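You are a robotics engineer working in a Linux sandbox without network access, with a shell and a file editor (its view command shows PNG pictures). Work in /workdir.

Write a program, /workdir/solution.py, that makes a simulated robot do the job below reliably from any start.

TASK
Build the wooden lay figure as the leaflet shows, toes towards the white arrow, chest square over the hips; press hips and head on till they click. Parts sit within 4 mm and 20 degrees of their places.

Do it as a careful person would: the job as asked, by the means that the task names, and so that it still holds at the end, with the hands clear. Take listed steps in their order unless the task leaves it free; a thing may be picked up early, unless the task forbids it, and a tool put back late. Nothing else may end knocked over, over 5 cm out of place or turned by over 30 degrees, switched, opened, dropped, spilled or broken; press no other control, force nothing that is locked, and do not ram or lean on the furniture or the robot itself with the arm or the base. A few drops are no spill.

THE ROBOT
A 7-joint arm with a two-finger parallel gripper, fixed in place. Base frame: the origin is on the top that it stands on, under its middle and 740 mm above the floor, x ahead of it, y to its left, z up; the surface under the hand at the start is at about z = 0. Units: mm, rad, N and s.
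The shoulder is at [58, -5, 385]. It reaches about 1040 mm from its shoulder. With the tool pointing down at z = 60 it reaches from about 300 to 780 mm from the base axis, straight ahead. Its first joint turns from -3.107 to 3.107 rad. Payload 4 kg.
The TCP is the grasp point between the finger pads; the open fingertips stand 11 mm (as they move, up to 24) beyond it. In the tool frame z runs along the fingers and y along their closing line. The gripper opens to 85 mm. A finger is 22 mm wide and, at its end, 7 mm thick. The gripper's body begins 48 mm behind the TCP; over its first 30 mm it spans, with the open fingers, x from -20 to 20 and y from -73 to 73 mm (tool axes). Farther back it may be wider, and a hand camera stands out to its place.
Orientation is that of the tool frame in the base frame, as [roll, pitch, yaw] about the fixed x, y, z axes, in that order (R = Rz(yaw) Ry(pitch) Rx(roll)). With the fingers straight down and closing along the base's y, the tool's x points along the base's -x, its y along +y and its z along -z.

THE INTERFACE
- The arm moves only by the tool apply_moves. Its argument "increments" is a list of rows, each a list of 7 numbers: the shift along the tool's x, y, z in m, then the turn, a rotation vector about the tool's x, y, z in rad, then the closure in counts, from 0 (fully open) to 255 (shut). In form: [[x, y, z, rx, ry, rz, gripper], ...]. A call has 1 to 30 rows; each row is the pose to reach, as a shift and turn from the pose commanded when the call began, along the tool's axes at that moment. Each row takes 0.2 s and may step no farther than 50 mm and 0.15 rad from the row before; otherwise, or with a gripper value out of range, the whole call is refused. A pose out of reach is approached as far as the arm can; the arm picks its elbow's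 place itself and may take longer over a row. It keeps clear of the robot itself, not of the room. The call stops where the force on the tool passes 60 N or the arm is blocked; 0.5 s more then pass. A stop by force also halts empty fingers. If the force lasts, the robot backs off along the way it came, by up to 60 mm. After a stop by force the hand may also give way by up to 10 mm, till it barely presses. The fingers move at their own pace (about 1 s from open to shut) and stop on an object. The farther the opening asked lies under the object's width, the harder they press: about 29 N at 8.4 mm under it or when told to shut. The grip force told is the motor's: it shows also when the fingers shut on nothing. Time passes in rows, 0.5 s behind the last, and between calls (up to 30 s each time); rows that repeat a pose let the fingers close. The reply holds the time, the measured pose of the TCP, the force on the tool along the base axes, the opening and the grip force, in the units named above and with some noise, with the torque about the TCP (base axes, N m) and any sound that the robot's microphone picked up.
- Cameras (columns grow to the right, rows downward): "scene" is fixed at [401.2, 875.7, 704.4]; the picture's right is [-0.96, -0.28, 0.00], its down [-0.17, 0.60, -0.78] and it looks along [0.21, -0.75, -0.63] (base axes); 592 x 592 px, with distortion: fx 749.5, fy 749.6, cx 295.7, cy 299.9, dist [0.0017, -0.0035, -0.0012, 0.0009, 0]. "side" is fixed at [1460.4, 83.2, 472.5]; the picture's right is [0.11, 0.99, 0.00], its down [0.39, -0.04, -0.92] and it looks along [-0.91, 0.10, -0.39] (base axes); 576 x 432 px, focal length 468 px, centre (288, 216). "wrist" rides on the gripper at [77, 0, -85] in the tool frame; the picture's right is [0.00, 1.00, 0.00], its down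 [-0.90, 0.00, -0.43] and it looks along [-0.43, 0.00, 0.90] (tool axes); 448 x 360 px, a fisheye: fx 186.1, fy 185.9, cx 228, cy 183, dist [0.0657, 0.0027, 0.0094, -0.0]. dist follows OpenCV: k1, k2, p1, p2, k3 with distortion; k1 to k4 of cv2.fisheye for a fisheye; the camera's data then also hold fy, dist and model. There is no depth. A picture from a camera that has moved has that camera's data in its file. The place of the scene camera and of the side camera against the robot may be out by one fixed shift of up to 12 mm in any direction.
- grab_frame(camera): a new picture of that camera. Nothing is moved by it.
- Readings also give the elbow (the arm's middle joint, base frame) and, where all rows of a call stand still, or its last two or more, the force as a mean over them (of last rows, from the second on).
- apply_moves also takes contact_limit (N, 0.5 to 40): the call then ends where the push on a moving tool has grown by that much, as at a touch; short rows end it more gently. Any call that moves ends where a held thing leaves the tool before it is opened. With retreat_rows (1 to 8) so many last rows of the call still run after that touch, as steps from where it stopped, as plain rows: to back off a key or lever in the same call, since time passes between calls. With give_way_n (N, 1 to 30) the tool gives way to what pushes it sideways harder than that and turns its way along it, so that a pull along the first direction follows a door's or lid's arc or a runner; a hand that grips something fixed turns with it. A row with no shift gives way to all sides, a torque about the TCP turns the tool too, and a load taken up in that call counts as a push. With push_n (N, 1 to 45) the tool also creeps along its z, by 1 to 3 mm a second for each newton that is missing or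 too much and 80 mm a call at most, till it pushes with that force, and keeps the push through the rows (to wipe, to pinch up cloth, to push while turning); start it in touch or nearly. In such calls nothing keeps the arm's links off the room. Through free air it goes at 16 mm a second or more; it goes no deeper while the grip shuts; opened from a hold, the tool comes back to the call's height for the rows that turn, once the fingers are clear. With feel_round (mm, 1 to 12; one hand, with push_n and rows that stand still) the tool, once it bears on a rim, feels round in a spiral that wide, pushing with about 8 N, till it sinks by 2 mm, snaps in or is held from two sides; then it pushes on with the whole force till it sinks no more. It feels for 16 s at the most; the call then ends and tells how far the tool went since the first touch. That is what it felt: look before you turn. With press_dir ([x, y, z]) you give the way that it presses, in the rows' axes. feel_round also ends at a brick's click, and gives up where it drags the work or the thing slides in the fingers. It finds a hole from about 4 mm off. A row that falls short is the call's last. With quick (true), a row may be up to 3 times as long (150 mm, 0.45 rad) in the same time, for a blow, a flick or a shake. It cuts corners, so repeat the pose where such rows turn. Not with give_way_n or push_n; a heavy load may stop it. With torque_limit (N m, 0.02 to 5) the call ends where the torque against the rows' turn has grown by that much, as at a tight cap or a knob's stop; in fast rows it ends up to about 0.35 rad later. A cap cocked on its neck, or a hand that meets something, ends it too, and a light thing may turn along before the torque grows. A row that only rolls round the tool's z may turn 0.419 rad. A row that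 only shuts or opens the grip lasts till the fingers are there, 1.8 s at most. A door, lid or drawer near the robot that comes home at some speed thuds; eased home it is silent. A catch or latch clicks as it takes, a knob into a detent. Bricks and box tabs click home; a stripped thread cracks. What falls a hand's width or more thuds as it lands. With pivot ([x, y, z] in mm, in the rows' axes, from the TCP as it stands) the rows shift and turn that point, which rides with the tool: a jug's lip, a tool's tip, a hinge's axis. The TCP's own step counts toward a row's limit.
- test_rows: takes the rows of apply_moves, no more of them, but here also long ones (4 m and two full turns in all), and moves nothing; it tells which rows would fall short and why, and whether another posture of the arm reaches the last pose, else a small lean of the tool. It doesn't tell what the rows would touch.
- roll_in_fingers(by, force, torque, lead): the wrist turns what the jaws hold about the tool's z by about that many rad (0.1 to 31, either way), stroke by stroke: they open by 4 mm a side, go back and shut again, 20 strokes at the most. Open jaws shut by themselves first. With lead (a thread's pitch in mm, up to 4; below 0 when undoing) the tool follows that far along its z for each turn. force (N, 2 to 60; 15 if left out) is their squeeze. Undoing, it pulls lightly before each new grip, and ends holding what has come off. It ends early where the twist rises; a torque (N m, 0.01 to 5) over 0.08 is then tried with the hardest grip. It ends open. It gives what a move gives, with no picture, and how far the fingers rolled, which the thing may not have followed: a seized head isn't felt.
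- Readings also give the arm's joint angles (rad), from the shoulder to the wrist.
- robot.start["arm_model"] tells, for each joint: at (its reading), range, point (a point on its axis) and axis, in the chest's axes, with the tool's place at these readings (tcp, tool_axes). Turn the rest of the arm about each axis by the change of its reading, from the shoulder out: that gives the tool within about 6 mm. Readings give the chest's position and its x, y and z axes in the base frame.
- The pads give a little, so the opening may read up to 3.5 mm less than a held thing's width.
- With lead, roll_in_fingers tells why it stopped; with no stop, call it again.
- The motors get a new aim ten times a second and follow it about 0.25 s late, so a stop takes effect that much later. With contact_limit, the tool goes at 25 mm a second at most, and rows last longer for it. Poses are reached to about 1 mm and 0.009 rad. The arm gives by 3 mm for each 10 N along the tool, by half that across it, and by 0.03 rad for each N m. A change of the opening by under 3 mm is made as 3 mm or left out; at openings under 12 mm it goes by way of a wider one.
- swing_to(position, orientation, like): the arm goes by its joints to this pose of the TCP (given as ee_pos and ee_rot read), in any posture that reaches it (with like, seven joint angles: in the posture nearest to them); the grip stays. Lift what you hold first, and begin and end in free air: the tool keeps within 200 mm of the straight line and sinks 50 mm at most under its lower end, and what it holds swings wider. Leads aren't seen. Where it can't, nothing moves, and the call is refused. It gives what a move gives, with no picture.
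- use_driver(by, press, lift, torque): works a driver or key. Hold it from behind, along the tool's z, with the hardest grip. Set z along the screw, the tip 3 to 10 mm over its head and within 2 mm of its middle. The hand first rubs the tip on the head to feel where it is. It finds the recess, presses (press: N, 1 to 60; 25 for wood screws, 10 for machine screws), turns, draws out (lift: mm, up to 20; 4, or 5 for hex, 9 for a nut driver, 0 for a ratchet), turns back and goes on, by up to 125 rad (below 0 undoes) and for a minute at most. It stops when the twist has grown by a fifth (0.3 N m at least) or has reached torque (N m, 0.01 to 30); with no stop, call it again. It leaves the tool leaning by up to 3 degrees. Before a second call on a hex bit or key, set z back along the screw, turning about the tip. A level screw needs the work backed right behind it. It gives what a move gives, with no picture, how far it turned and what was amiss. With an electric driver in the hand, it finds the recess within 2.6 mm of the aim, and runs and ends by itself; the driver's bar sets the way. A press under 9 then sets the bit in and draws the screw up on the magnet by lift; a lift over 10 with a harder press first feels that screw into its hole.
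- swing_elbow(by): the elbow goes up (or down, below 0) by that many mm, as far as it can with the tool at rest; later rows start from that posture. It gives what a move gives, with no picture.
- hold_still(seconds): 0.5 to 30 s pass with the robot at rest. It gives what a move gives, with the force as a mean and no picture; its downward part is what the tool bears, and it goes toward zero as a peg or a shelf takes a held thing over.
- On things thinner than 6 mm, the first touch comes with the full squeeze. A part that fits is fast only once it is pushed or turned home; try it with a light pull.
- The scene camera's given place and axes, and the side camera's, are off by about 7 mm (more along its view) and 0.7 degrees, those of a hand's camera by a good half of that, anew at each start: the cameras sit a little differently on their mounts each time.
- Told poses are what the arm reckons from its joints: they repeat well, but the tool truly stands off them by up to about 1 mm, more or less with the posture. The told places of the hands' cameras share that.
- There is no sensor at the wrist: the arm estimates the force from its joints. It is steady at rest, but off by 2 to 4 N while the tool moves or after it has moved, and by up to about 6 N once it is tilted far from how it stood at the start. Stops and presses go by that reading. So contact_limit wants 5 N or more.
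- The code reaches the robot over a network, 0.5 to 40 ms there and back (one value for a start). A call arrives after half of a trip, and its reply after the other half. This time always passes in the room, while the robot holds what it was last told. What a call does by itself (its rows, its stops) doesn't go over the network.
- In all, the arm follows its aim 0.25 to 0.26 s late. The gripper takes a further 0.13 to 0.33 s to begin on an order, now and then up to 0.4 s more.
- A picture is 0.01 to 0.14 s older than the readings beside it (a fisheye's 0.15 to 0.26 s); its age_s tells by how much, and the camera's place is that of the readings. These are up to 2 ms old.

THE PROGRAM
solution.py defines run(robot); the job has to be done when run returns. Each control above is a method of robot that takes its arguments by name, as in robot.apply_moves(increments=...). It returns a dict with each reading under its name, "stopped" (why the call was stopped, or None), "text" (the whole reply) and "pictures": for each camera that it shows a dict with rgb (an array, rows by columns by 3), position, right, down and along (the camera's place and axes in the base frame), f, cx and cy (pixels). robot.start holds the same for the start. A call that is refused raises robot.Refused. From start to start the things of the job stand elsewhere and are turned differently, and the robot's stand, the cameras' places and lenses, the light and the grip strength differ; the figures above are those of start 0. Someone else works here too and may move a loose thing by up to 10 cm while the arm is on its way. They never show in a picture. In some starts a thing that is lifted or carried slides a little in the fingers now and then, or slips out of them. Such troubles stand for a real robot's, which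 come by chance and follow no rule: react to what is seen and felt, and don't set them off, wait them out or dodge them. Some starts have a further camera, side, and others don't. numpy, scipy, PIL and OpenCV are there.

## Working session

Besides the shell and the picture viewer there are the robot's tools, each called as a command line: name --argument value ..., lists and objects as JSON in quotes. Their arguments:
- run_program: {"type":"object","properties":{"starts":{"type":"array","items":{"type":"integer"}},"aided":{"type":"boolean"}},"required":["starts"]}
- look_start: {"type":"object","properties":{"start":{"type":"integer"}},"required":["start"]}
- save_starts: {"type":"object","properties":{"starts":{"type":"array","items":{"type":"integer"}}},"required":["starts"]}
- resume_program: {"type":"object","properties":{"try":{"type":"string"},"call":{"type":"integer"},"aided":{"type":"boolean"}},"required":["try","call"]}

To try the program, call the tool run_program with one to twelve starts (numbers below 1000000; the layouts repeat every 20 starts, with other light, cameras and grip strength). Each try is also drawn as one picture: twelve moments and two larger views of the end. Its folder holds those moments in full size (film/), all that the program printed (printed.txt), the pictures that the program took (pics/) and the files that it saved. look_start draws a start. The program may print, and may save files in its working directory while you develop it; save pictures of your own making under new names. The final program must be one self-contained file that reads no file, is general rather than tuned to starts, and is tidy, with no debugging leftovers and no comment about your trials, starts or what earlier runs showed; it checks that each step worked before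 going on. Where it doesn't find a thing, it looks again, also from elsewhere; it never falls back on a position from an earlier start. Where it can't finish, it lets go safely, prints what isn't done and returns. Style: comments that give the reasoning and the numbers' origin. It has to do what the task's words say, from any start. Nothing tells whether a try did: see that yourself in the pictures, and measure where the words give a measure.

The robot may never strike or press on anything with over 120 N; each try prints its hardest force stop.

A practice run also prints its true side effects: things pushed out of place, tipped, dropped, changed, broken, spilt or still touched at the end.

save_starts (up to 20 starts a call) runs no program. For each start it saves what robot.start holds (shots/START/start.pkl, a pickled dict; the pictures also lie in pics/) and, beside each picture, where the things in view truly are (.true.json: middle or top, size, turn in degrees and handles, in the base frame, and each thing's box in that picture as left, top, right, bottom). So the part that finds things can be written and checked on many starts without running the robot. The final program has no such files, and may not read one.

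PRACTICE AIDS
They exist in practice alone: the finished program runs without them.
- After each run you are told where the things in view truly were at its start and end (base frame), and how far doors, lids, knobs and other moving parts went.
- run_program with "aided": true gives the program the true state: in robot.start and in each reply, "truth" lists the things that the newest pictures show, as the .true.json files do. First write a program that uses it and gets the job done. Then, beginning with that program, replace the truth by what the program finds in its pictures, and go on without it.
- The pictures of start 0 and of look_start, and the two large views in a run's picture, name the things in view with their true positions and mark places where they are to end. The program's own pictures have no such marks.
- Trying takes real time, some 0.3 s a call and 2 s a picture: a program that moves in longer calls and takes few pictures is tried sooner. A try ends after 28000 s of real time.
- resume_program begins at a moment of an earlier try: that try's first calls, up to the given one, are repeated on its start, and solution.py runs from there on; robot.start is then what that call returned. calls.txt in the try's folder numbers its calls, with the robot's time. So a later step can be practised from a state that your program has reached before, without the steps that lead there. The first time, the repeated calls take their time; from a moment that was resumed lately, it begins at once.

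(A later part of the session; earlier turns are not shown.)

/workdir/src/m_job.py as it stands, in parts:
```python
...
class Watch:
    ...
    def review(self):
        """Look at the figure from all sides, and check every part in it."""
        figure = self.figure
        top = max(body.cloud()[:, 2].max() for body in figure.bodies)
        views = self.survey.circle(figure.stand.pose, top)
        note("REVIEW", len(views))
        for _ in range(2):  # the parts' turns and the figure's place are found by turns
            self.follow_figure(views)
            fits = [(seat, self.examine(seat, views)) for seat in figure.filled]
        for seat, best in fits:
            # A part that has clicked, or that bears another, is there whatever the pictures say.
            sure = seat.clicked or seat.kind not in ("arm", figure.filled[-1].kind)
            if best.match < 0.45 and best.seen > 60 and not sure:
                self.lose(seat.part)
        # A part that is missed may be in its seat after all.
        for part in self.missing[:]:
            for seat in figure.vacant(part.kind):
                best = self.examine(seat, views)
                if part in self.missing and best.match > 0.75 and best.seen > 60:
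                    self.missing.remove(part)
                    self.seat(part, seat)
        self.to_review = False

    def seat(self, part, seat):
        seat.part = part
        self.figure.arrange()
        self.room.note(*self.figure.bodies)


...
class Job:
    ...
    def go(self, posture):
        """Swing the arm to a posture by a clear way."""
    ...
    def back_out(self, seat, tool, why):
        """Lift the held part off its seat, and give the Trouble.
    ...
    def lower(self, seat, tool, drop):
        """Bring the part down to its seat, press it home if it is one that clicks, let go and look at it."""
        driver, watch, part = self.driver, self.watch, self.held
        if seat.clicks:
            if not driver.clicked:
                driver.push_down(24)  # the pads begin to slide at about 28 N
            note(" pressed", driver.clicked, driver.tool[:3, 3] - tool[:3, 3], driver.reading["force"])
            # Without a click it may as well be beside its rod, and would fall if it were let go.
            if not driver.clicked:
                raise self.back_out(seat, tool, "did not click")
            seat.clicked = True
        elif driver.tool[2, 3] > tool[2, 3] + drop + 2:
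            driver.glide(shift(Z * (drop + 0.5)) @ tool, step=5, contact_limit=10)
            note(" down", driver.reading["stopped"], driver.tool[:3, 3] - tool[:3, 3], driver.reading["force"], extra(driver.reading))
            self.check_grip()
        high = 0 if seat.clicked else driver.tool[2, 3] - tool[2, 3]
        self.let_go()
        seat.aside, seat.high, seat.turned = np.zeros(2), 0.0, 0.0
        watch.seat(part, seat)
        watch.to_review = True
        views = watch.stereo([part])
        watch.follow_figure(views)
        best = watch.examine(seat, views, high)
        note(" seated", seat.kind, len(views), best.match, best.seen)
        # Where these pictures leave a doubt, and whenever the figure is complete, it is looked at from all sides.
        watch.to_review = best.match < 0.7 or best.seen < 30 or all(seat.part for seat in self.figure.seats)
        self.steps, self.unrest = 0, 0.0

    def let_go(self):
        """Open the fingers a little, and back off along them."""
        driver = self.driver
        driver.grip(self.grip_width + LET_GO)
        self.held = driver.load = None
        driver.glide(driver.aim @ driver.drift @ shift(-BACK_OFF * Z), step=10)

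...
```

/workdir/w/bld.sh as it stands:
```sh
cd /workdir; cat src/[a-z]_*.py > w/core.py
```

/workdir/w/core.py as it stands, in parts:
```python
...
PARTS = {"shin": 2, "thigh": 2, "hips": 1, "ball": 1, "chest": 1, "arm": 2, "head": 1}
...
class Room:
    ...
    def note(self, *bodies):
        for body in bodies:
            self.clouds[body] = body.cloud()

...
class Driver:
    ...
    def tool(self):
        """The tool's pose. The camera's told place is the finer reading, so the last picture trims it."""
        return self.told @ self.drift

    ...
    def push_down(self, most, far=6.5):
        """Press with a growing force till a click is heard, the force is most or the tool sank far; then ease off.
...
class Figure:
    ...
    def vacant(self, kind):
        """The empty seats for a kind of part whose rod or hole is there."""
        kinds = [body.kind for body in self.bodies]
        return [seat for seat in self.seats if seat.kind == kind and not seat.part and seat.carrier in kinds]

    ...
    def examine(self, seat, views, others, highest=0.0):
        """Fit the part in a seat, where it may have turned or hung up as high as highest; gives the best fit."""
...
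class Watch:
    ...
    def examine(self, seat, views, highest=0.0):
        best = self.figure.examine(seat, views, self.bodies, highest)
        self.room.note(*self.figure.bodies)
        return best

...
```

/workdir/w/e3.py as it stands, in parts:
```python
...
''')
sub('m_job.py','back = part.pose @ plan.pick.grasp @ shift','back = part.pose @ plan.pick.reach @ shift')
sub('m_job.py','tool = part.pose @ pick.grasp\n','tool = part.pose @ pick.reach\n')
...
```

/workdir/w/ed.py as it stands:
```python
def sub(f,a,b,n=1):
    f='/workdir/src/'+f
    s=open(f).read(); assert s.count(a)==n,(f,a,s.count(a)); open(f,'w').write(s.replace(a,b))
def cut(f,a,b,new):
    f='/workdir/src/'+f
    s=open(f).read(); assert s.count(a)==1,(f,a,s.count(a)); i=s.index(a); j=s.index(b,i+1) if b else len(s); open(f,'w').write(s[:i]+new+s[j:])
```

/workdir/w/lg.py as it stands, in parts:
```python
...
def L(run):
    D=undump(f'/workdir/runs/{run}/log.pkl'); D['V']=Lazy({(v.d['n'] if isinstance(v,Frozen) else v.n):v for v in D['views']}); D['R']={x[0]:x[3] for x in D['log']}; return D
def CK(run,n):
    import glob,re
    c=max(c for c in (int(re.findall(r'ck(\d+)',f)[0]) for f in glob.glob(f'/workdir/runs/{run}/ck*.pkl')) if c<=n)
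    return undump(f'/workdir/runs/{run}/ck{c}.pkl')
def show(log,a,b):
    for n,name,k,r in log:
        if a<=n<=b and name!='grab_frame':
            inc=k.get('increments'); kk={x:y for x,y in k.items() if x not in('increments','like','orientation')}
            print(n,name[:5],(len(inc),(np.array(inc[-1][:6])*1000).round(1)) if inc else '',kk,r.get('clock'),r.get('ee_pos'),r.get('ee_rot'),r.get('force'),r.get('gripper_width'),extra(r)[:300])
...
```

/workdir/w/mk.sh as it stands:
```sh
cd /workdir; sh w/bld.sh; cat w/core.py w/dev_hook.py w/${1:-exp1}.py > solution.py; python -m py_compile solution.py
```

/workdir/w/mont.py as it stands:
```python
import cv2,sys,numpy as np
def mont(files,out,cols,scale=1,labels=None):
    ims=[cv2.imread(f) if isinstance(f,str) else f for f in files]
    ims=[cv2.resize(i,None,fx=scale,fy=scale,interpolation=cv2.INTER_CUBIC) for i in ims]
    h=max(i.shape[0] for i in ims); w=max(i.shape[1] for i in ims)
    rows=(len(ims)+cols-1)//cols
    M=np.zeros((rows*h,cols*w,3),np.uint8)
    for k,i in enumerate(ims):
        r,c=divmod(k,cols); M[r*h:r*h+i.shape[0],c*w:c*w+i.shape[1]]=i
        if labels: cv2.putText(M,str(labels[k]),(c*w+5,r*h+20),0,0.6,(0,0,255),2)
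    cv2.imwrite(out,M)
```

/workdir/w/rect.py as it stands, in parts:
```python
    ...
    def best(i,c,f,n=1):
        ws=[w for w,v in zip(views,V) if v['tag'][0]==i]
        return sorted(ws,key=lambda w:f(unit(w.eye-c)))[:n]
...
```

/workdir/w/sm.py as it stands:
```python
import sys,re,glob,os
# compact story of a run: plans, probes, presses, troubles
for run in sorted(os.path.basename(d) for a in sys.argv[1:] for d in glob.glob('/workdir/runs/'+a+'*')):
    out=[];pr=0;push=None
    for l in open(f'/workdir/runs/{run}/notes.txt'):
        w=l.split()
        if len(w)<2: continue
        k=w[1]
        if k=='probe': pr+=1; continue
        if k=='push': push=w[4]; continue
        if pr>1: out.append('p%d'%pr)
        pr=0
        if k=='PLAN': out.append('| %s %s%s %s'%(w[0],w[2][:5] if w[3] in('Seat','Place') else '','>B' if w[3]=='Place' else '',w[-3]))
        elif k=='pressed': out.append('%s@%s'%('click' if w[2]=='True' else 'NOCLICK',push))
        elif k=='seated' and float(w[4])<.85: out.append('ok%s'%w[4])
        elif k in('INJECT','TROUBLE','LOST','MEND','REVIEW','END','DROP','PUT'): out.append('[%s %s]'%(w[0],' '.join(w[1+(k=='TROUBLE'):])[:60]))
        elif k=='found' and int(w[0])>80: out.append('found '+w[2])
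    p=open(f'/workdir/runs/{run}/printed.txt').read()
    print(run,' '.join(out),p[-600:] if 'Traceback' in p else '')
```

```bash
cd /workdir; python w/sm.py 045; tail -45 runs/045_start191/notes.txt | cut -c1-170
```

```text
045_start183 | 62 shin L29,29 | 111 shin L22,22 | 162 thigh L0,0 [200 INJECT slip thigh] [203 LOST thigh] [203 the thigh slipped out of the fingers] [223 REVIEW 4] | 223 thigh L7,7 | 272 hips>B L22,11 | 300 hips L46,52 [322 LOST hips] [322 the hips slipped out of the fingers] found hips | 337 hips L46,52 click@10.5 | 397 ball L0,0 [438 INJECT slip ball] [441 LOST ball] [441 the ball slipped out of the fingers] [465 REVIEW 6] | 465 chest L0,0 [511 INJECT spin 1.15] [511 INJECT slip chest] [514 LOST chest] [514 the chest slipped out of the fingers] [536 REVIEW 5] [536 MEND chest 0.0 68.08 False False] | 536  L0,0 | 566 arm>B L1,1 | 597 arm L58,30 [640 INJECT slip arm] [643 LOST arm] [643 the arm slipped out of the fingers] [668 REVIEW 5] [668 MEND chest 0.0 -11.19 False False] | 668  L7,7 [697 MEND arm 0.0 -25.46 False False] | 697  L2,2 [708 the arm does not lie as was thought] [708 MEND arm 0.0 -27.72 False False] | 708  L31,31 | 737 arm L9,7 p2 [806 MEND chest 0.0 -5.04 False False] | 806  L0,0 | 835 arm>B L19,22 | 869 arm L58,30 | 920 head L19,60 click@2.1 [1007 REVIEW 5] [1007 END] 
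045_start190 | 64 shin>B L2,1 | 93 shin L58,29 | 146 shin L30,29 | 194 thigh L0,0 [234 INJECT slip thigh] [237 LOST thigh] [237 the thigh slipped out of the fingers] [256 REVIEW 4] | 256 thigh L22,22 ok0.76 | 307 hips L38,60 click@10.0 | 375 ball L4,7 [414 INJECT slip ball] [417 LOST ball] [417 the ball slipped out of the fingers] [442 REVIEW 6] | 442 chest L0,0 [485 INJECT spin 1.15] [485 INJECT slip chest] [488 LOST chest] [488 the chest slipped out of the fingers] [511 REVIEW 5] [511 MEND chest 0.0 68.17 False False] | 511  L0,0 | 541 arm>B L1,1 | 573 arm L58,30 p2 [620 INJECT slip arm] [623 LOST arm] [623 the arm slipped out of the fingers] [648 REVIEW 5] [648 MEND chest 0.0 -8.01 False False] | 648  L0,0 [677 MEND arm 0.0 -17.53 False False] | 677  L2,2 | 704 arm>B L32,30 [719 the arm does not lie as was thought] | 719 arm>B L42,37 [740 the fingers did not get hold of the arm] | 740 arm>B L31,30 [758 the arm does not lie as was thought] | 758 arm>B L41,37 [781 the fingers did not get hold of the arm] | 781 arm>B L31,30 [800 the arm does not lie as was thought] | 800 arm>B L31,30 | 833 arm L13,75 | 888 head>B L26,26 | 920 head L15,60 click@1.4 [1007 REVIEW 5] [1007 END] 
045_start191 | 63 shin>B L3,1 | 93 shin L58,30 | 147 shin L21,22 | 201 thigh L0,0 [241 INJECT slip thigh] [244 LOST thigh] [244 the thigh slipped out of the fingers] [263 REVIEW 4] | 263 thigh L15,14 | 313 hips L46,52 click@10.6 | 372 ball L2,0 [414 INJECT slip ball] [417 LOST ball] [417 the ball slipped out of the fingers] [441 REVIEW 6] | 441 chest L7,7 [486 INJECT spin 1.15] [486 INJECT slip chest] [489 LOST chest] [489 the chest slipped out of the fingers] [514 REVIEW 5] [514 MEND chest 0.0 67.65 False False] | 514  L14,14 | 544 arm L21,67 [587 INJECT slip arm] [590 LOST arm] [590 the arm slipped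 out of the fingers] [619 REVIEW 5] [787 REVIEW 5] [787 MEND chest 0.0 -4.18 False False] | 787  L0,0 | 816 arm L51,37 [834 the arm does not lie as was thought] | 834 arm>B L6,6 [859 a swing ended early (the held thing left the tool; the comma] [861 LOST arm] [861 the arm slipped out of the fingers] found arm found arm | 973 arm>B L7,6 | 1003 arm L58,30 p2 [1055 MEND arm 0.0 14.07 False False] | 1055  L39,39 ok0.82 [1084 LOST arm] [1084 there is no way to take the arm] found arm [1093 LOST arm] [1093 there is no way to take the arm] found arm [1102 LOST arm] [1102 there is no way to take the arm] found arm [1111 LOST arm] [1111 there is no way to take the arm] [1258 REVIEW 5] [1258 MEND arm 0.0 -37.21 False False] | 1258  L2,2 [1288 MEND chest 0.0 -12.32 False False] | 1288  L0,0 [1315 MEND arm 0.0 20.6 False False] | 1315  L2,2 | 1342 head L20,60 click@3.8 ok0.5 [1432 REVIEW 5] [1432 MEND arm 0.0 9.16 False False] | 1432  L39,39 [1490 REVIEW 5] [1490 END] 
045_start199 | 62 shin L22,22 | 119 shin L22,22 | 171 thigh L7,7 [208 INJECT slip thigh] [211 LOST thigh] [211 the thigh slipped out of the fingers] [231 REVIEW 4] | 231 thigh L0,0 | 281 hips L38,60 [296 the hips does not lie as was thought] | 296 hips L55,37 [312 the hips does not lie as was thought] | 312 hips L32,60 click@6.8 | 375 ball L6,7 [416 INJECT slip ball] [419 LOST ball] [419 the ball slipped out of the fingers] [442 REVIEW 6] | 442 chest L0,0 [488 INJECT spin -1.15] [488 INJECT slip chest] [491 LOST chest] [491 the chest slipped out of the fingers] [517 REVIEW 5] [517 MEND chest 0.0 -65.1 False False] | 517  L7,7 | 546 arm>B L1,1 | 576 arm L58,30 [616 INJECT slip arm] [619 LOST arm] [619 the arm slipped out of the fingers] [644 REVIEW 5] [644 MEND chest 0.0 -9.49 False False] | 644  L7,7 [674 MEND arm 0.0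 -23.4 False False] | 674  L39,39 | 704 arm L9,7 | 753 arm L51,37 | 805 head L1,74 [826 LOST head] [826 the head slipped out of the fingers] found head | 843 head L21,52 click@0.9 [928 REVIEW 5] [928 END] 
1432 MEND arm 0.0 9.16 False False
1432 PLAN c1.1(0.9 0.2) L39,39 d0 o24-12
1446  follow 11 3 0.85 1085.0 [0.41 0.13 0.26] [-0.   -0.03 -0.2 ]
1446  follow 8 3 0.83 796.0 [0.41 0.08 0.36] [ 0.   -0.02  0.01]
1446   exam chest 3 6 0.88 110.0 [ 0.01 -0.5 ] 0.0 -1.83
1446   exam arm 3 6 0.88 148.0 [-0.11  0.49] 0.0 9.54
1448  at None [-0.19  0.55 -0.14] [-0.05 -0.06 -0.08]
1450  width 12.1 12.0 17.5 [-0.19  0.45 -0.14] [-0.05 -0.06 -0.08]
1462  follow 11 3 0.86 1004.0 [ 0.11 -0.31  0.48] [-0.02 -0.    0.56]
1462  follow 8 3 0.87 745.0 [ 0.14 -0.16  0.14] [ 0.   -0.01  0.18]
1462   exam chest 3 6 0.86 79.0 [ 0.07 -0.49] 0.0 2.18
1462  follow 11 3 0.8 1006.0 [0.   0.01 0.19] [-0.01 -0.05 -0.78]
1462  follow 8 3 0.86 740.0 [ 0.05  0.09 -0.24] [ 0.   -0.01  0.3 ]
1462   exam chest 3 18 0.81 78.0 [ 0.13 -0.44] 0.0 3.07
1462   exam arm 3 6 0.85 158.0 [-0.32 -0.38] 0.0 -6.59
1462  seated arm 3 0.85 158.0
1490 REVIEW 5
1490  follow 11 5 0.8 2222.0 [-0.48  0.43 -0.95] [-0.02  0.09 -0.48]
1490  follow 11 5 0.79 2225.0 [-0.48  0.44 -0.97] [-0.03  0.09 -0.49]
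1490  follow 8 5 0.82 1366.0 [-0.62  0.44 -1.23] [ 0.03 -0.    0.09]
1490   exam chest 5 18 0.83 111.0 [ 0.05 -0.5 ] 0.0 0.94
1490   exam shin 5 6 0.93 188.0 [-0.31  0.04] 0.0 -2.29
1490   exam shin 5 6 0.9 197.0 [ 0.5  -0.07] 0.0 7.36
1490   exam thigh 5 1 0.75 120.0 [-0.2   0.46] 0.0 -0.0
1490   exam thigh 5 1 0.86 100.0 [0.16 0.2 ] 0.0 -0.0
1490   exam hips 5 1 0.86 114.0 [0.02 0.39] 0.0 0.0
1490   exam ball 5 1 0.86 71.0 [-0.38  0.07] 0.0 0.0
1490   exam chest 5 18 0.81 119.0 [ 0.16 -0.47] 0.0 0.76
1490   exam arm 5 18 0.84 376.0 [-0.14 -0.34] 0.0 -0.5
1490   exam arm 5 25 0.72 393.0 [-0.41  0.28] 0.0 -2.64
1490   exam head 5 1 0.59 90.0 [0. 0.] 0.0 0.0
1490  follow 11 5 0.8 2232.0 [-0.07  0.04 -0.06] [-0.04  0.01  0.02]
1490  follow 8 5 0.83 1340.0 [-0.13  0.05 -0.53] [ 0.01  0.   -0.18]
1490   exam chest 5 18 0.85 120.0 [ 0.16 -0.47] 0.0 0.93
1490   exam shin 5 6 0.92 191.0 [-0.3  -0.12] 0.0 -4.03
1490   exam shin 5 6 0.91 196.0 [ 0.49 -0.08] 0.0 7.2
1490   exam thigh 5 1 0.75 119.0 [-0.23  0.44] 0.0 -0.0
1490   exam thigh 5 1 0.86 101.0 [0.11 0.07] 0.0 -0.0
1490   exam hips 5 1 0.85 114.0 [-0.07  0.35] 0.0 0.0
1490   exam ball 5 1 0.83 72.0 [-0.36  0.16] 0.0 -0.0
1490   exam chest 5 18 0.85 118.0 [ 0.17 -0.47] 0.0 0.87
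1490   exam arm 5 18 0.84 378.0 [-0.11 -0.4 ] 0.0 -0.87
1490   exam arm 5 25 0.72 402.0 [0.02 0.5 ] 0.0 -6.49
1490   exam head 5 1 0.58 89.0 [0. 0.] 0.0 0.0
1490 END
```

View /workdir/runs/045_start191/film.png

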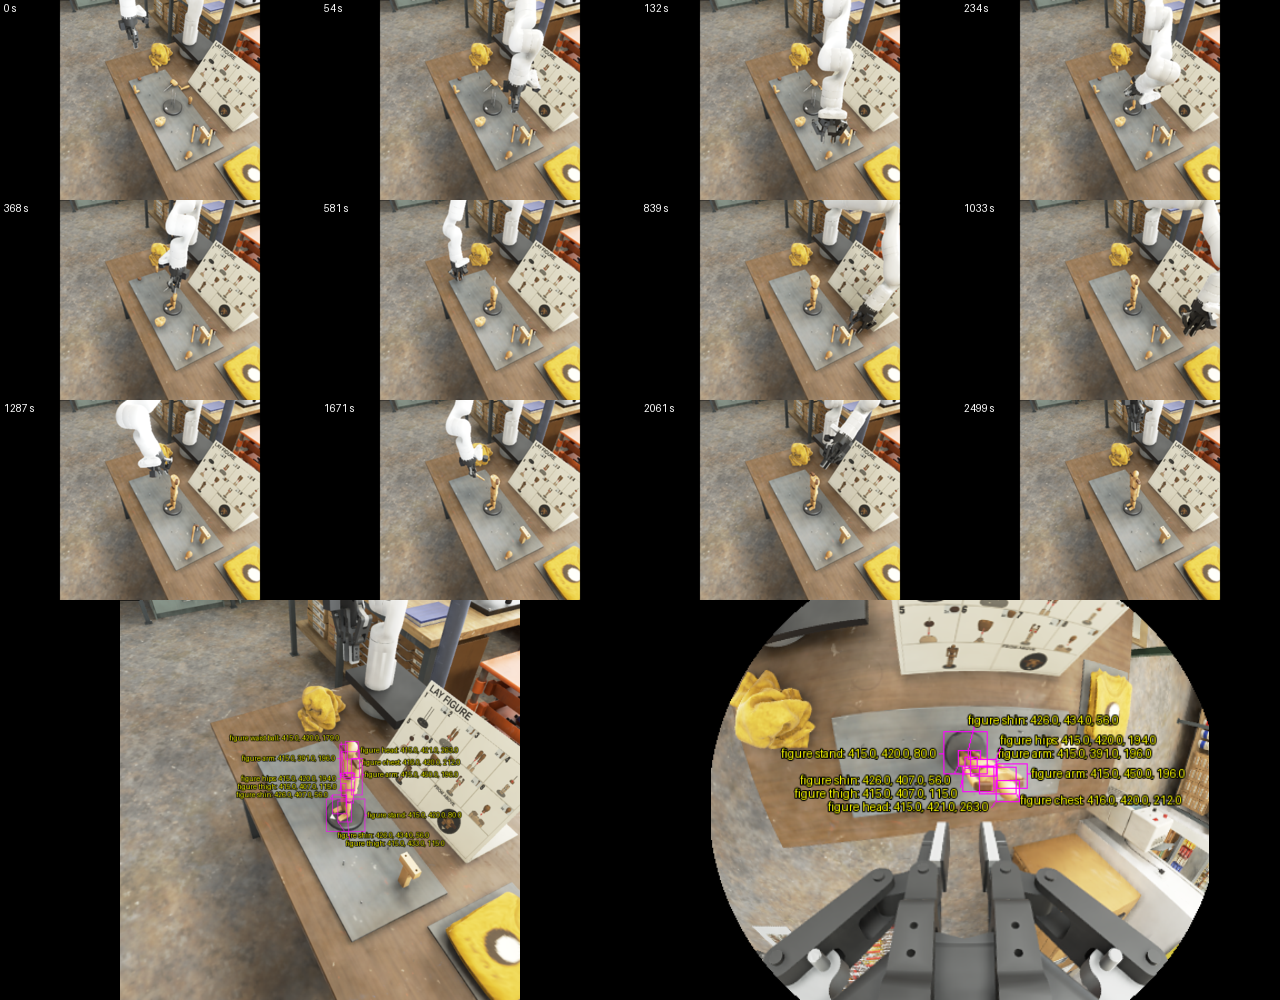

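```bash
cd /workdir; export OMP_NUM_THREADS=1 OPENBLAS_NUM_THREADS=1; awk '$1>=1342 && $1<=1408' runs/045_start191/notes.txt | cut -c1-170; cat > w/e1.py <<'E'
from lg import *
D=L('045_start191'); show(D['log'],1378,1400)
E
cd w; python e1.py | cut -c1-330; cd ..; for r in 045_start199 045_start183 045_start190; do grep -E "push|pressed|probe" runs/$r/notes.txt | tail -8; echo; done
```

```text
1342  follow 10 3 0.87 881.0 [-0.01  0.22  0.11] [ 0.04  0.07 -0.4 ]
1342  follow 7 3 0.91 537.0 [-0.07  0.27 -0.49] [-0.    0.02 -0.03]
1342   exam chest 3 6 0.93 71.0 [ 0.2  -0.46] 0.0 -0.46
1342   exam arm 3 6 0.92 197.0 [-0.17 -0.47] 0.0 -0.2
1342  seated arm 3 0.92 197.0
1342 PLAN head Seat c3.2(2.8 0.4) L20,60 d0 o40-28
1357 take head 3 0.96 [ 0.35 -0.55 -0.76] [-0.47  2.34  1.58]
1359  at None [-0.48 -0.5   0.49] [-0.18  0.11 -0.11]
1361  width 28.4 27.8 17.9 [0.12 0.6  0.39] [-0.07  0.14 -0.08]
1364  hold 0.89 72.0 [ 0.35 -0.57  0.33] [-0.   -0.06  0.01] 28.4
1377  hold 0.78 70.0 [-0.01  0.68  0.2 ] [-0.23 -0.21  0.41] 28.4
1377  follow 10 3 0.76 882.0 [ 0.65 -0.38  0.28] [-0.02  0.01  0.48]
1377  follow 10 3 0.78 885.0 [ 0.64 -0.36  0.32] [-0.02  0.01  0.57]
1377  follow 7 3 0.84 331.0 [ 0.65 -0.53  0.05] [-0.   -0.01 -0.09]
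1377   exam chest 3 6 0.88 144.0 [ 0.26 -0.43] 0.0 0.82
1380  hold 0.71 70.0 [-0.56  0.12 -0.5 ] [-0.24  0.21  0.41] 28.4
1380  follow 10 4 0.79 1165.0 [-0.03 -0.22  0.32] [-0.03  0.01 -0.46]
1380  follow 10 4 0.79 1163.0 [-0.02 -0.21  0.35] [-0.03  0.01 -0.53]
1380  follow 7 4 0.85 439.0 [-0.01 -0.27 -0.11] [-0.01 -0.01 -0.22]
1380   exam chest 4 18 0.85 188.0 [ 0.12 -0.48] 0.0 0.03
1382  probe [-0.2  0.   0. ] True [ 0.25  0.29 -2.37] [-1.7, -0.2, 0.9]
1383   push 1.0 0.09 1.9 False
1384   push 2.0 0.32 4.0 False
1385   push 3.0 0.92 4.7 False
1386   push 4.0 1.43 5.6 False
1387   push 5.0 2.28 6.5 False
1389   push 1.0 0.09 0.6 False
1390   push 2.0 0.18 2.3 False
1391   push 3.0 0.5 3.6 False
1392   push 4.0 2.1 3.8 True
1393  pressed True [-0.5   1.1   2.33] [-1.6, -0.3, 3.3]
1404  follow 11 3 0.77 860.0 [ 0.05 -0.23 -1.07] [ 0.   -0.    0.85]
1404  follow 11 3 0.76 857.0 [-0.02 -0.11 -1.19] [ 0.   -0.02  1.12]
1404  follow 8 3 0.74 490.0 [ 0.04 -0.45 -0.48] [ 0.01 -0.02 -0.15]
1404  follow 8 3 0.73 482.0 [ 0.14 -0.83 -0.33] [ 0.01  0.   -0.35]
1404   exam chest 3 18 0.72 99.0 [ 0.02 -0.43] 0.0 -3.11
1404   exam head 3 1 0.5 148.0 [0. 0.] 0.0 0.0
1404  seated head 3 0.5 148.0
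1378 apply (1, array([26. , -1.4, 13.5,  5. ,  3.4, -5.1])) {'contact_limit': 8} 2272.4 [420.8, 401.6, 288.7] [-3.126, 1.042, -1.292] [-1.0, -0.7, 0.0] 28.4 
1379 hold_  {'seconds': 0.5} 2273.4 [420.8, 401.6, 288.5] [-3.126, 1.042, -1.292] [-1.0, -0.7, -0.1] 28.4 
1381 apply (1, array([ 6.5,  0.3,  3.3,  2.7, -4.5, -6.7])) {} 2277.8 [420.4, 400.8, 280.7] [-3.115, 1.049, -1.283] [-1.1, 0.4, 0.2] 28.4 
1382 apply (8, array([ 6.9,  0.1,  4. , -0. , -0. ,  0. ])) {'contact_limit': 5} 2280.1 [421.0, 401.3, 275.8] [-3.112, 1.053, -1.277] [-1.7, -0.2, 0.9] 28.4 stopped in row 8: the force on the tool changed by as much as was asked; the commanded pose now lies on the row's line, as far along as the tool got
1383 apply (1, array([0.7, 0. , 0.8, 0. , 0. , 0. ])) {} 2280.8 [421.1, 401.3, 275.7] [-3.108, 1.054, -1.274] [-1.9, -0.4, 2.8] 28.4 
1384 apply (1, array([0.7, 0. , 0.8, 0. , 0. , 0. ])) {} 2281.5 [421.0, 401.4, 275.5] [-3.107, 1.056, -1.272] [-1.9, -0.7, 4.9] 28.4 
1385 apply (1, array([0.7, 0. , 0.8, 0. , 0. , 0. ])) {} 2282.2 [420.9, 401.5, 274.9] [-3.107, 1.058, -1.272] [-1.6, -0.5, 5.6] 28.4 
1386 apply (1, array([0.7, 0. , 0.8, 0. , 0. , 0. ])) {} 2282.9 [420.5, 402.4, 274.7] [-3.105, 1.058, -1.272] [-0.9, -0.7, 6.5] 28.4 
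1387 apply (1, array([0.7, 0. , 0.8, 0. , 0. , 0. ])) {} 2283.6 [421.2, 402.9, 273.9] [-3.105, 1.06, -1.272] [-1.2, -0.7, 7.4] 28.4 
1388 apply (1, array([-2. , -0. , -2.3, -0. , -0. , -0. ])) {} 2284.3 [420.6, 402.0, 274.3] [-3.11, 1.054, -1.278] [-1.3, -0.7, 2.5] 28.4 
1389 apply (1, array([0.7, 0. , 0.8, 0. , 0. , 0. ])) {} 2285.0 [420.6, 402.0, 274.2] [-3.108, 1.054, -1.274] [-1.3, -0.7, 3.1] 28.4 
1390 apply (1, array([0.7, 0. , 0.8, 0. , 0. , 0. ])) {} 2285.8 [420.7, 402.0, 274.1] [-3.107, 1.056, -1.274] [-1.3, -1.0, 4.8] 28.4 
1391 apply (1, array([0.7, 0. , 0.8, 0. , 0. , 0. ])) {} 2286.5 [420.6, 402.7, 274.0] [-3.105, 1.058, -1.272] [-1.3, -1.5, 6.1] 28.4 
1392 apply (1, array([0.7, 0. , 0.8, 0. , 0. , 0. ])) {} 2287.2 [420.0, 403.1, 272.5] [-3.11, 1.058, -1.276] [-1.5, -1.1, 6.3] 28.4 heard: snap
1393 apply (1, array([-1.5, -0. , -1.7, -0. , -0. , -0. ])) {} 2287.9 [420.1, 403.1, 272.5] [-3.112, 1.056, -1.278] [-1.6, -0.3, 3.3] 28.4 
1394 apply (1, array([0., 0., 0., 0., 0., 0.])) {} 2289.0 [421.1, 402.7, 271.5] [-3.112, 1.044, -1.276] [-1.3, -0.9, 0.5] 34.8 
1395 apply (5, array([  0.,  -0., -45.,   0.,  -0.,   0.])) {} 2290.5 [431.0, 364.8, 294.3] [-3.11, 1.044, -1.276] [-1.7, -0.4, -1.0] 34.8 
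1396 apply (3, array([-56.1, -55.4, -14.8,   0. ,  -0. ,   0. ])) {} 2291.6 [478.8, 393.3, 351.5] [-3.114, 1.042, -1.276] [-1.2, -1.1, -0.7] 34.8 
1397 hold_  {'seconds': 0.5} 2292.7 [478.8, 393.1, 351.2] [-3.112, 1.044, -1.276] [-1.1, -1.3, -0.6] 34.8 
1399 apply (4, array([ 25.9, 110.5,  14.8,  -0.1,   0.2,  -0.8])) {} 2294.0 [372.8, 364.3, 319.2] [-3.109, 1.046, -1.276] [-0.4, 0.3, 0.6] 34.8 
1400 hold_  {'seconds': 0.5} 2295.0 [373.5, 364.4, 319.4] [-3.112, 1.043, -1.276] [-0.3, 0.1, 0.5] 34.8 
884   push 2.0 1.26 0.0 False
885   push 3.0 1.8 0.4 False
886   push 4.0 2.08 2.0 False
887   push 5.0 3.4 0.7 False
889   push 1.0 -0.0 0.0 False
890   push 2.0 0.47 0.7 False
891   push 3.0 1.01 0.9 True
892  pressed True [0.2  0.1  0.69] [0.8, -4.2, 2.1]

960   push 1.0 1.02 0.0 False
961   push 2.0 1.31 1.1 False
962   push 3.0 2.31 2.4 False
963   push 4.0 2.69 2.9 False
965   push 1.0 -0.0 1.6 False
966   push 2.0 0.09 3.4 False
967   push 3.0 2.36 2.1 True
968  pressed True [-0.1 -0.2  0.8] [0.9, 0.4, 5.6]

960   push 2.0 1.06 1.9 False
961   push 3.0 1.75 2.3 False
962   push 4.0 2.31 3.5 False
964   push 1.0 0.01 1.8 False
965   push 2.0 0.02 1.7 False
966   push 3.0 1.24 1.2 False
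967   push 4.0 2.5 1.4 True
968  pressed True [-0.1  0.2  0.5] [0.3, -1.9, 3.5]
```

```bash
cd /workdir; awk '$1>=585 && $1<=1300' runs/045_start191/notes.txt | grep -v -E "follow|exam (shin|thigh|hips|ball)|hold|push" | cut -c1-150
```

```text
585   exam chest 4 6 1.0 96.0 [-0.16 -0.33] 0.0 -0.77
587  probe [-0.2  0.   0. ] False [ 0.45 -0.19 -8.  ] [-0.1, 2.0, 3.2]
587 INJECT slip arm
590 LOST arm
590 TROUBLE the arm slipped out of the fingers 
619 REVIEW 5
619   exam chest 5 26 0.76 382.0 [-0.47 -0.16] 0.0 -4.58
619   exam chest 5 26 0.74 382.0 [-0.49 -0.11] 0.0 -4.45
619   exam chest 5 26 0.73 387.0 [-0.38 -0.32] 0.0 -4.37
619   exam chest 5 26 0.73 386.0 [-0.38 -0.32] 0.0 -4.34
619   exam chest 5 26 0.72 386.0 [-0.38 -0.32] 0.0 -4.31
619   exam arm 5 42 0.73 380.0 [0.04 0.26] 0.0 -35.37
619   exam arm 5 25 0.28 281.0 [0. 0.] 0.0 0.0
787 REVIEW 5
787   exam chest 5 26 0.73 386.0 [-0.41 -0.29] 0.0 -4.13
787   exam chest 5 26 0.73 386.0 [-0.41 -0.29] 0.0 -4.15
787   exam chest 5 26 0.72 386.0 [-0.4 -0.3] 0.0 -4.31
787   exam chest 5 26 0.73 386.0 [-0.4 -0.3] 0.0 -4.18
787   exam arm 5 25 0.73 382.0 [-0.05  0.39] 0.0 -35.21
787   exam arm 5 25 0.28 281.0 [0. 0.] 0.0 0.0
787 MEND chest 0.0 -4.18 False False
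787 PLAN c0.0(0.0 0.0) L0,0 d0 o47-35
800   exam chest 3 6 0.85 216.0 [-0.49  0.08] 0.0 -4.5
800   exam chest 3 6 0.86 215.0 [-0.48  0.13] 0.0 -4.33
802  at None [ 0.33  0.1  -0.22] [-0.11  0.04  0.32]
804  width 34.3 34.6 19.5 [ 0.23 -0.   -0.22] [-0.17 -0.01 -0.2 ]
816   exam chest 3 6 0.91 223.0 [-0.47  0.17] 0.0 0.8
816   exam chest 3 6 0.9 222.0 [-0.47  0.17] 0.0 0.81
816  seated chest 3 0.9 222.0
816 PLAN arm Seat c4.6(2.8 1.7) L51,37 d12 o40-28
834 take arm 3 0.94 [ 0.36 -0.17 -1.11] [-2.28 -2.61  0.  ]
834 TROUBLE the arm does not lie as was thought 
834 PLAN arm Place c5.2(1.4 0.3) L6,6 d0 o40-28
850 take arm 3 0.98 [-0.24  0.45  0.58] [ 1.32  1.8  -0.19]
852  at None [0.58 0.11 0.57] [ 0.   -0.05  0.09]
854  width 29.3 28.4 18.2 [0.58 0.21 0.77] [ 0.   -0.05  0.09]
859 TROUBLE a swing ended early (the held thing left the tool; the commanded pose is now the measured one) 
861 LOST arm
861 TROUBLE the arm slipped out of the fingers 
874 found arm 0.99 [444.02 583.18  15.69] [ 0.06 -1.    0.03]
973 found arm 0.71 [ 224.22 1011.83   -0.3 ] [-0.91 -0.39 -0.11]
973 PLAN arm Place c5.4(1.5 0.3) L7,6 d0 o40-28
987 take arm 3 0.97 [ 0.13 -0.18 -0.25] [ 0.48  1.16 -0.05]
989  at None [-0.09  0.12  0.04] [-0.22  0.02  0.07]
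991  width 29.7 28.4 18.3 [0.01 0.12 0.14] [-0.16 -0.    0.07]
1001  parked None [-0.4  -0.17  0.09] [ 0.21 -0.05 -0.2 ]
1003 PLAN arm Seat c3.5(2.0 1.5) L58,30 d12 o40-28
1018 take arm 3 0.97 [ 0.15  0.79 -0.73] [-1.22  1.36 -0.21]
1020  at None [-1.05  0.53 -0.45] [ 0.24 -0.18  0.25]
1022  width 29.3 28.4 17.5 [ 0.05 -0.07 -0.45] [-0.18  0.01  0.14]
1036   exam chest 3 18 0.82 177.0 [-0.28  0.12] 0.0 2.04
1039   exam chest 4 18 0.84 270.0 [-0.17 -0.01] 0.0 0.96
1041  probe [-0.2  0.   0. ] True [-0.06  0.1  -0.34] [-0.6, -0.4, 3.0]
1044  probe [1. 0. 0.] False [ 0.24 -0.01 -8.43] [-0.3, 1.2, 2.5]
1055   exam chest 3 18 0.83 188.0 [-0.01 -0.14] 0.0 -0.75
1055   exam arm 3 13 0.96 296.0 [-0.03  0.5 ] 0.0 14.07
1055  seated arm 3 0.96 296.0
1055 MEND arm 0.0 14.07 False False
1055 PLAN c1.1(0.9 0.2) L39,39 d0 o24-12
1068   exam chest 3 6 0.86 224.0 [-0.36 -0.23] 0.0 -1.19
1068   exam arm 3 18 0.83 298.0 [-0.33  0.37] 0.0 14.21
1070  at None [ 0.13  0.49 -0.5 ] [0.09 0.16 0.07]
1072  width 12.1 12.0 16.3 [ 0.13  0.39 -0.6 ] [0.09 0.16 0.07]
1084   exam chest 3 26 0.8 226.0 [-0.05 -0.32] 0.0 -2.6
1084   exam arm 3 18 0.82 305.0 [-0.34  0.37] 0.0 2.29
1084  seated arm 3 0.82 305.0
1084 LOST arm
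1084 TROUBLE there is no way to take the arm 
1093 found arm 0.87 [ 188.64 1008.76   10.33] [-0.9  -0.32 -0.28]
1093 LOST arm
1093 TROUBLE there is no way to take the arm 
1102 found arm 0.82 [ 175.69 1005.38    9.51] [-0.7  -0.7  -0.13]
1102 LOST arm
1102 TROUBLE there is no way to take the arm 
1111 found arm 0.83 [ 276.99 1000.71   24.5 ] [-0.75 -0.39 -0.53]
1111 LOST arm
1111 TROUBLE there is no way to take the arm 
1258 REVIEW 5
1258   exam chest 5 26 0.7 284.0 [ 0.41 -0.29] 0.0 -3.16
1258   exam chest 5 26 0.72 276.0 [ 0.43 -0.25] 0.0 -3.09
1258   exam arm 5 25 0.75 510.0 [0.11 0.21] 0.0 2.58
1258   exam chest 5 26 0.72 311.0 [ 0.44 -0.24] 0.0 -3.33
1258   exam chest 5 26 0.71 311.0 [ 0.43 -0.25] 0.0 -3.31
1258   exam arm 5 25 0.76 511.0 [0.11 0.34] 0.0 2.67
1258   exam arm 5 25 0.8 433.0 [0.14 0.48] 0.0 -37.21
1258 MEND arm 0.0 -37.21 False False
1258 PLAN c3.0(1.4 1.6) L2,2 d0 o26-14
1272   exam chest 3 6 0.97 104.0 [ 0.42 -0.27] 0.0 -2.7
1272   exam arm 3 6 0.9 188.0 [-0.27 -0.21] 0.0 -37.06
1274  at None [ 0.39 -0.03  0.26] [-0.1  -0.12 -0.16]
1276  width 14.1 14.4 15.1 [ 0.29 -0.03  0.16] [-0.1  -0.12 -0.16]
1288   exam chest 3 6 0.99 98.0 [ 0.25 -0.43] 0.0 -12.3
1288   exam chest 3 6 0.98 98.0 [ 0.2  -0.46] 0.0 -12.32
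1288   exam arm 3 25 0.93 219.0 [ 0.07 -0.5 ] 0.0 20.6
1288  seated arm 3 0.93 219.0
1288 MEND chest 0.0 -12.32 False False
1288 PLAN c0.0(0.0 0.0) L0,0 d0 o47-35
1299   exam chest 3 6 0.96 141.0 [ 0.25 -0.43] 0.0 -12.8
1299   exam chest 3 6 0.96 141.0 [ 0.26 -0.43] 0.0 -12.78
```

```bash
cd /workdir; export OMP_NUM_THREADS=1 OPENBLAS_NUM_THREADS=1; cat > w/r200.py <<'E'
from lg import *
import glob,re,copy,sys
runs=sorted(os.path.basename(d) for a in sys.argv[1:] for d in glob.glob('/workdir/runs/'+a+'*'))
for run in runs:
    revs=[(int(l.split()[0]),int(l.split()[2])) for l in open(f'/workdir/runs/{run}/notes.txt') if l.split()[1]=='REVIEW']
    D=L(run); V=D['V']; ns=sorted(V.keys())
    for n,k in revs:
        if not os.path.exists(f'/workdir/runs/{run}/ck{n}.pkl'): continue
        j=CK(run,n); f=j.figure
        if len(f.filled)==10: continue
        views=[V[m] for m in ns if m<=n][-k:]
        out=[]
        for kind in PARTS:
            for s in f.vacant(kind):
                b=f.examine(s,views,j.watch.bodies); out.append('%s %.2f/%d'%(kind,b.match,b.seen))
        print(run,n,len(f.filled),' '.join(out),flush=True)
E
cd w; (timeout 560 python r200.py 045 > o1.txt 2>&1 &) ; timeout 560 python r200.py 043 044_start18 > o2.txt 2>&1; sleep 5; cat o1.txt o2.txt
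```

```text
045_start183 223 3 thigh 0.21/157 hips 0.24/189
045_start183 465 6 chest 0.21/427 head 0.17/184
045_start183 536 7 arm 0.28/345 arm 0.28/345 head 0.26/218
045_start183 668 8 arm 0.25/333 head 0.20/184
045_start190 256 3 thigh 0.21/157 hips 0.25/238
043_start181 214 2 thigh 0.16/184 thigh 0.25/180 hips 0.14/160
043_start182 211 2 thigh 0.20/183 thigh 0.20/165 hips 0.19/162
043_start196 219 2 thigh 0.18/211 thigh 0.30/194 hips 0.24/217
044_start186 269 4 hips 0.28/83
044_start186 322 4 hips 0.14/124
044_start186 598 6 chest 0.14/469 head 0.06/179
```

```bash
cd /workdir; export OMP_NUM_THREADS=1 OPENBLAS_NUM_THREADS=1; pkill -f r200.py; cat w/o1.txt | tail -n +6
cat > w/e.py <<'E'
from ed import *
sub('m_job.py','''        # A part that is missed may be in its seat after all.
''','''        # A part that is missed may be in its seat after all; an empty seat matches 30% at most.
''')
sub('m_job.py','best.match > 0.75 and best.seen > 60','best.match > 0.6 and best.seen > 60')
cut('m_job.py','''        if seat.clicks:
            if not driver.clicked:
''','''        elif driver.tool[2, 3] > tool[2, 3] + drop + 2:''','''        if seat.clicks:
            self.press_home(seat, tool)
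''')
sub('m_job.py','''    def let_go(self):
''','''    def press_home(self, seat, tool):
        """Press till the click, and then on till the part bears: the click comes about 3 mm short of the seat."""
        driver = self.driver
        if not driver.clicked:
            driver.push_down(24)  # the pads begin to slide at about 28 N
        note(" pressed", driver.clicked, driver.tool[:3, 3] - tool[:3, 3], driver.reading["force"])
        # Without a click it may as well be beside its rod, and would fall if it were let go.
        if not driver.clicked:
            raise self.back_out(seat, tool, "did not click")
        seat.clicked, driver.clicked = True, False
        driver.push_down(10, driver.tool[2, 3] - tool[2, 3] + 3)
        note(" home", driver.clicked, driver.tool[:3, 3] - tool[:3, 3], driver.reading["force"])

    def let_go(self):
''')
E
cd w; python e.py; cd ..; sed -n '/def lower/,/def let_go/p' src/m_job.py; grep -h " pressed" runs/04[2-5]*/notes.txt runs/03[5-9]*/notes.txt | awk '{print $3,$4,$5,$6,$7}' | tr '\n' ';' | cut -c1-2500
```

```text
045_start190 442 6 chest 0.22/492 head 0.18/158
045_start190 511 7 arm 0.25/416 arm 0.30/364 head 0.27/243
045_start190 648 8 arm 0.24/395 head 0.31/224
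    def lower(self, seat, tool, drop):
        """Bring the part down to its seat, press it home if it is one that clicks, let go and look at it."""
        driver, watch, part = self.driver, self.watch, self.held
        if seat.clicks:
            self.press_home(seat, tool)
        elif driver.tool[2, 3] > tool[2, 3] + drop + 2:
            driver.glide(shift(Z * (drop + 0.5)) @ tool, step=5, contact_limit=10)
            note(" down", driver.reading["stopped"], driver.tool[:3, 3] - tool[:3, 3], driver.reading["force"], extra(driver.reading))
            self.check_grip()
        high = 0 if seat.clicked else driver.tool[2, 3] - tool[2, 3]
        self.let_go()
        seat.aside, seat.high, seat.turned = np.zeros(2), 0.0, 0.0
        watch.seat(part, seat)
        watch.to_review = True
        views = watch.stereo([part])
        watch.follow_figure(views)
        best = watch.examine(seat, views, high)
        note(" seated", seat.kind, len(views), best.match, best.seen)
        # Where these pictures leave a doubt, and whenever the figure is complete, it is looked at from all sides.
        watch.to_review = best.match < 0.7 or best.seen < 30 or all(seat.part for seat in self.figure.seats)
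        self.steps, self.unrest = 0, 0.0

    def press_home(self, seat, tool):
        """Press till the click, and then on till the part bears: the click comes about 3 mm short of the seat."""
        driver = self.driver
        if not driver.clicked:
            driver.push_down(24)  # the pads begin to slide at about 28 N
        note(" pressed", driver.clicked, driver.tool[:3, 3] - tool[:3, 3], driver.reading["force"])
        # Without a click it may as well be beside its rod, and would fall if it were let go.
        if not driver.clicked:
            raise self.back_out(seat, tool, "did not click")
        seat.clicked, driver.clicked = True, False
        driver.push_down(10, driver.tool[2, 3] - tool[2, 3] + 3)
        note(" home", driver.clicked, driver.tool[:3, 3] - tool[:3, 3], driver.reading["force"])

    def let_go(self):
True [-0.1 -0.2 1.08] [-2.2,;True [ 1.1 0.2 -1.64];True [ 0.1 -0.3 2.25];True [ 1. -0.1 -0.93];True [0. 0. 0.22] [0.6,;True [-0.2 -0.2 0.31] [-0.3,;True [ 0.2 -0.5 -0.18];True [ 0.2 -0.1 0.3];True [ 0.1 -0.2 0.36];True [ 0.1 0.2 -0.21];True [ 0.4 -0.1 0.81];True [-0.4 0.7 -0.43] [2.1,;True [ 0.3 -0.3 -0.82];True [ 0.1 -0.3 -0.23];True [ 0.5 -0.2 -0.38];True [-0.1 -0.2 0.8] [0.9,;True [2.3 0.2 0.12] [-1.3,;True [-0.1 0.2 0.5] [0.3,;True [ 0.8 -0.2 -0.43];True [-0.5 1.1 2.33] [-1.6,;True [ 0.5 0.2 -1.72];True [0.2 0.1 0.69] [0.8,;grep: runs/03[5-9]*/notes.txt: No such file or directory
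```

```bash
cd /workdir; export OMP_NUM_THREADS=1 OPENBLAS_NUM_THREADS=1; sh w/mk.sh exp1
```

```text
(no output)
```

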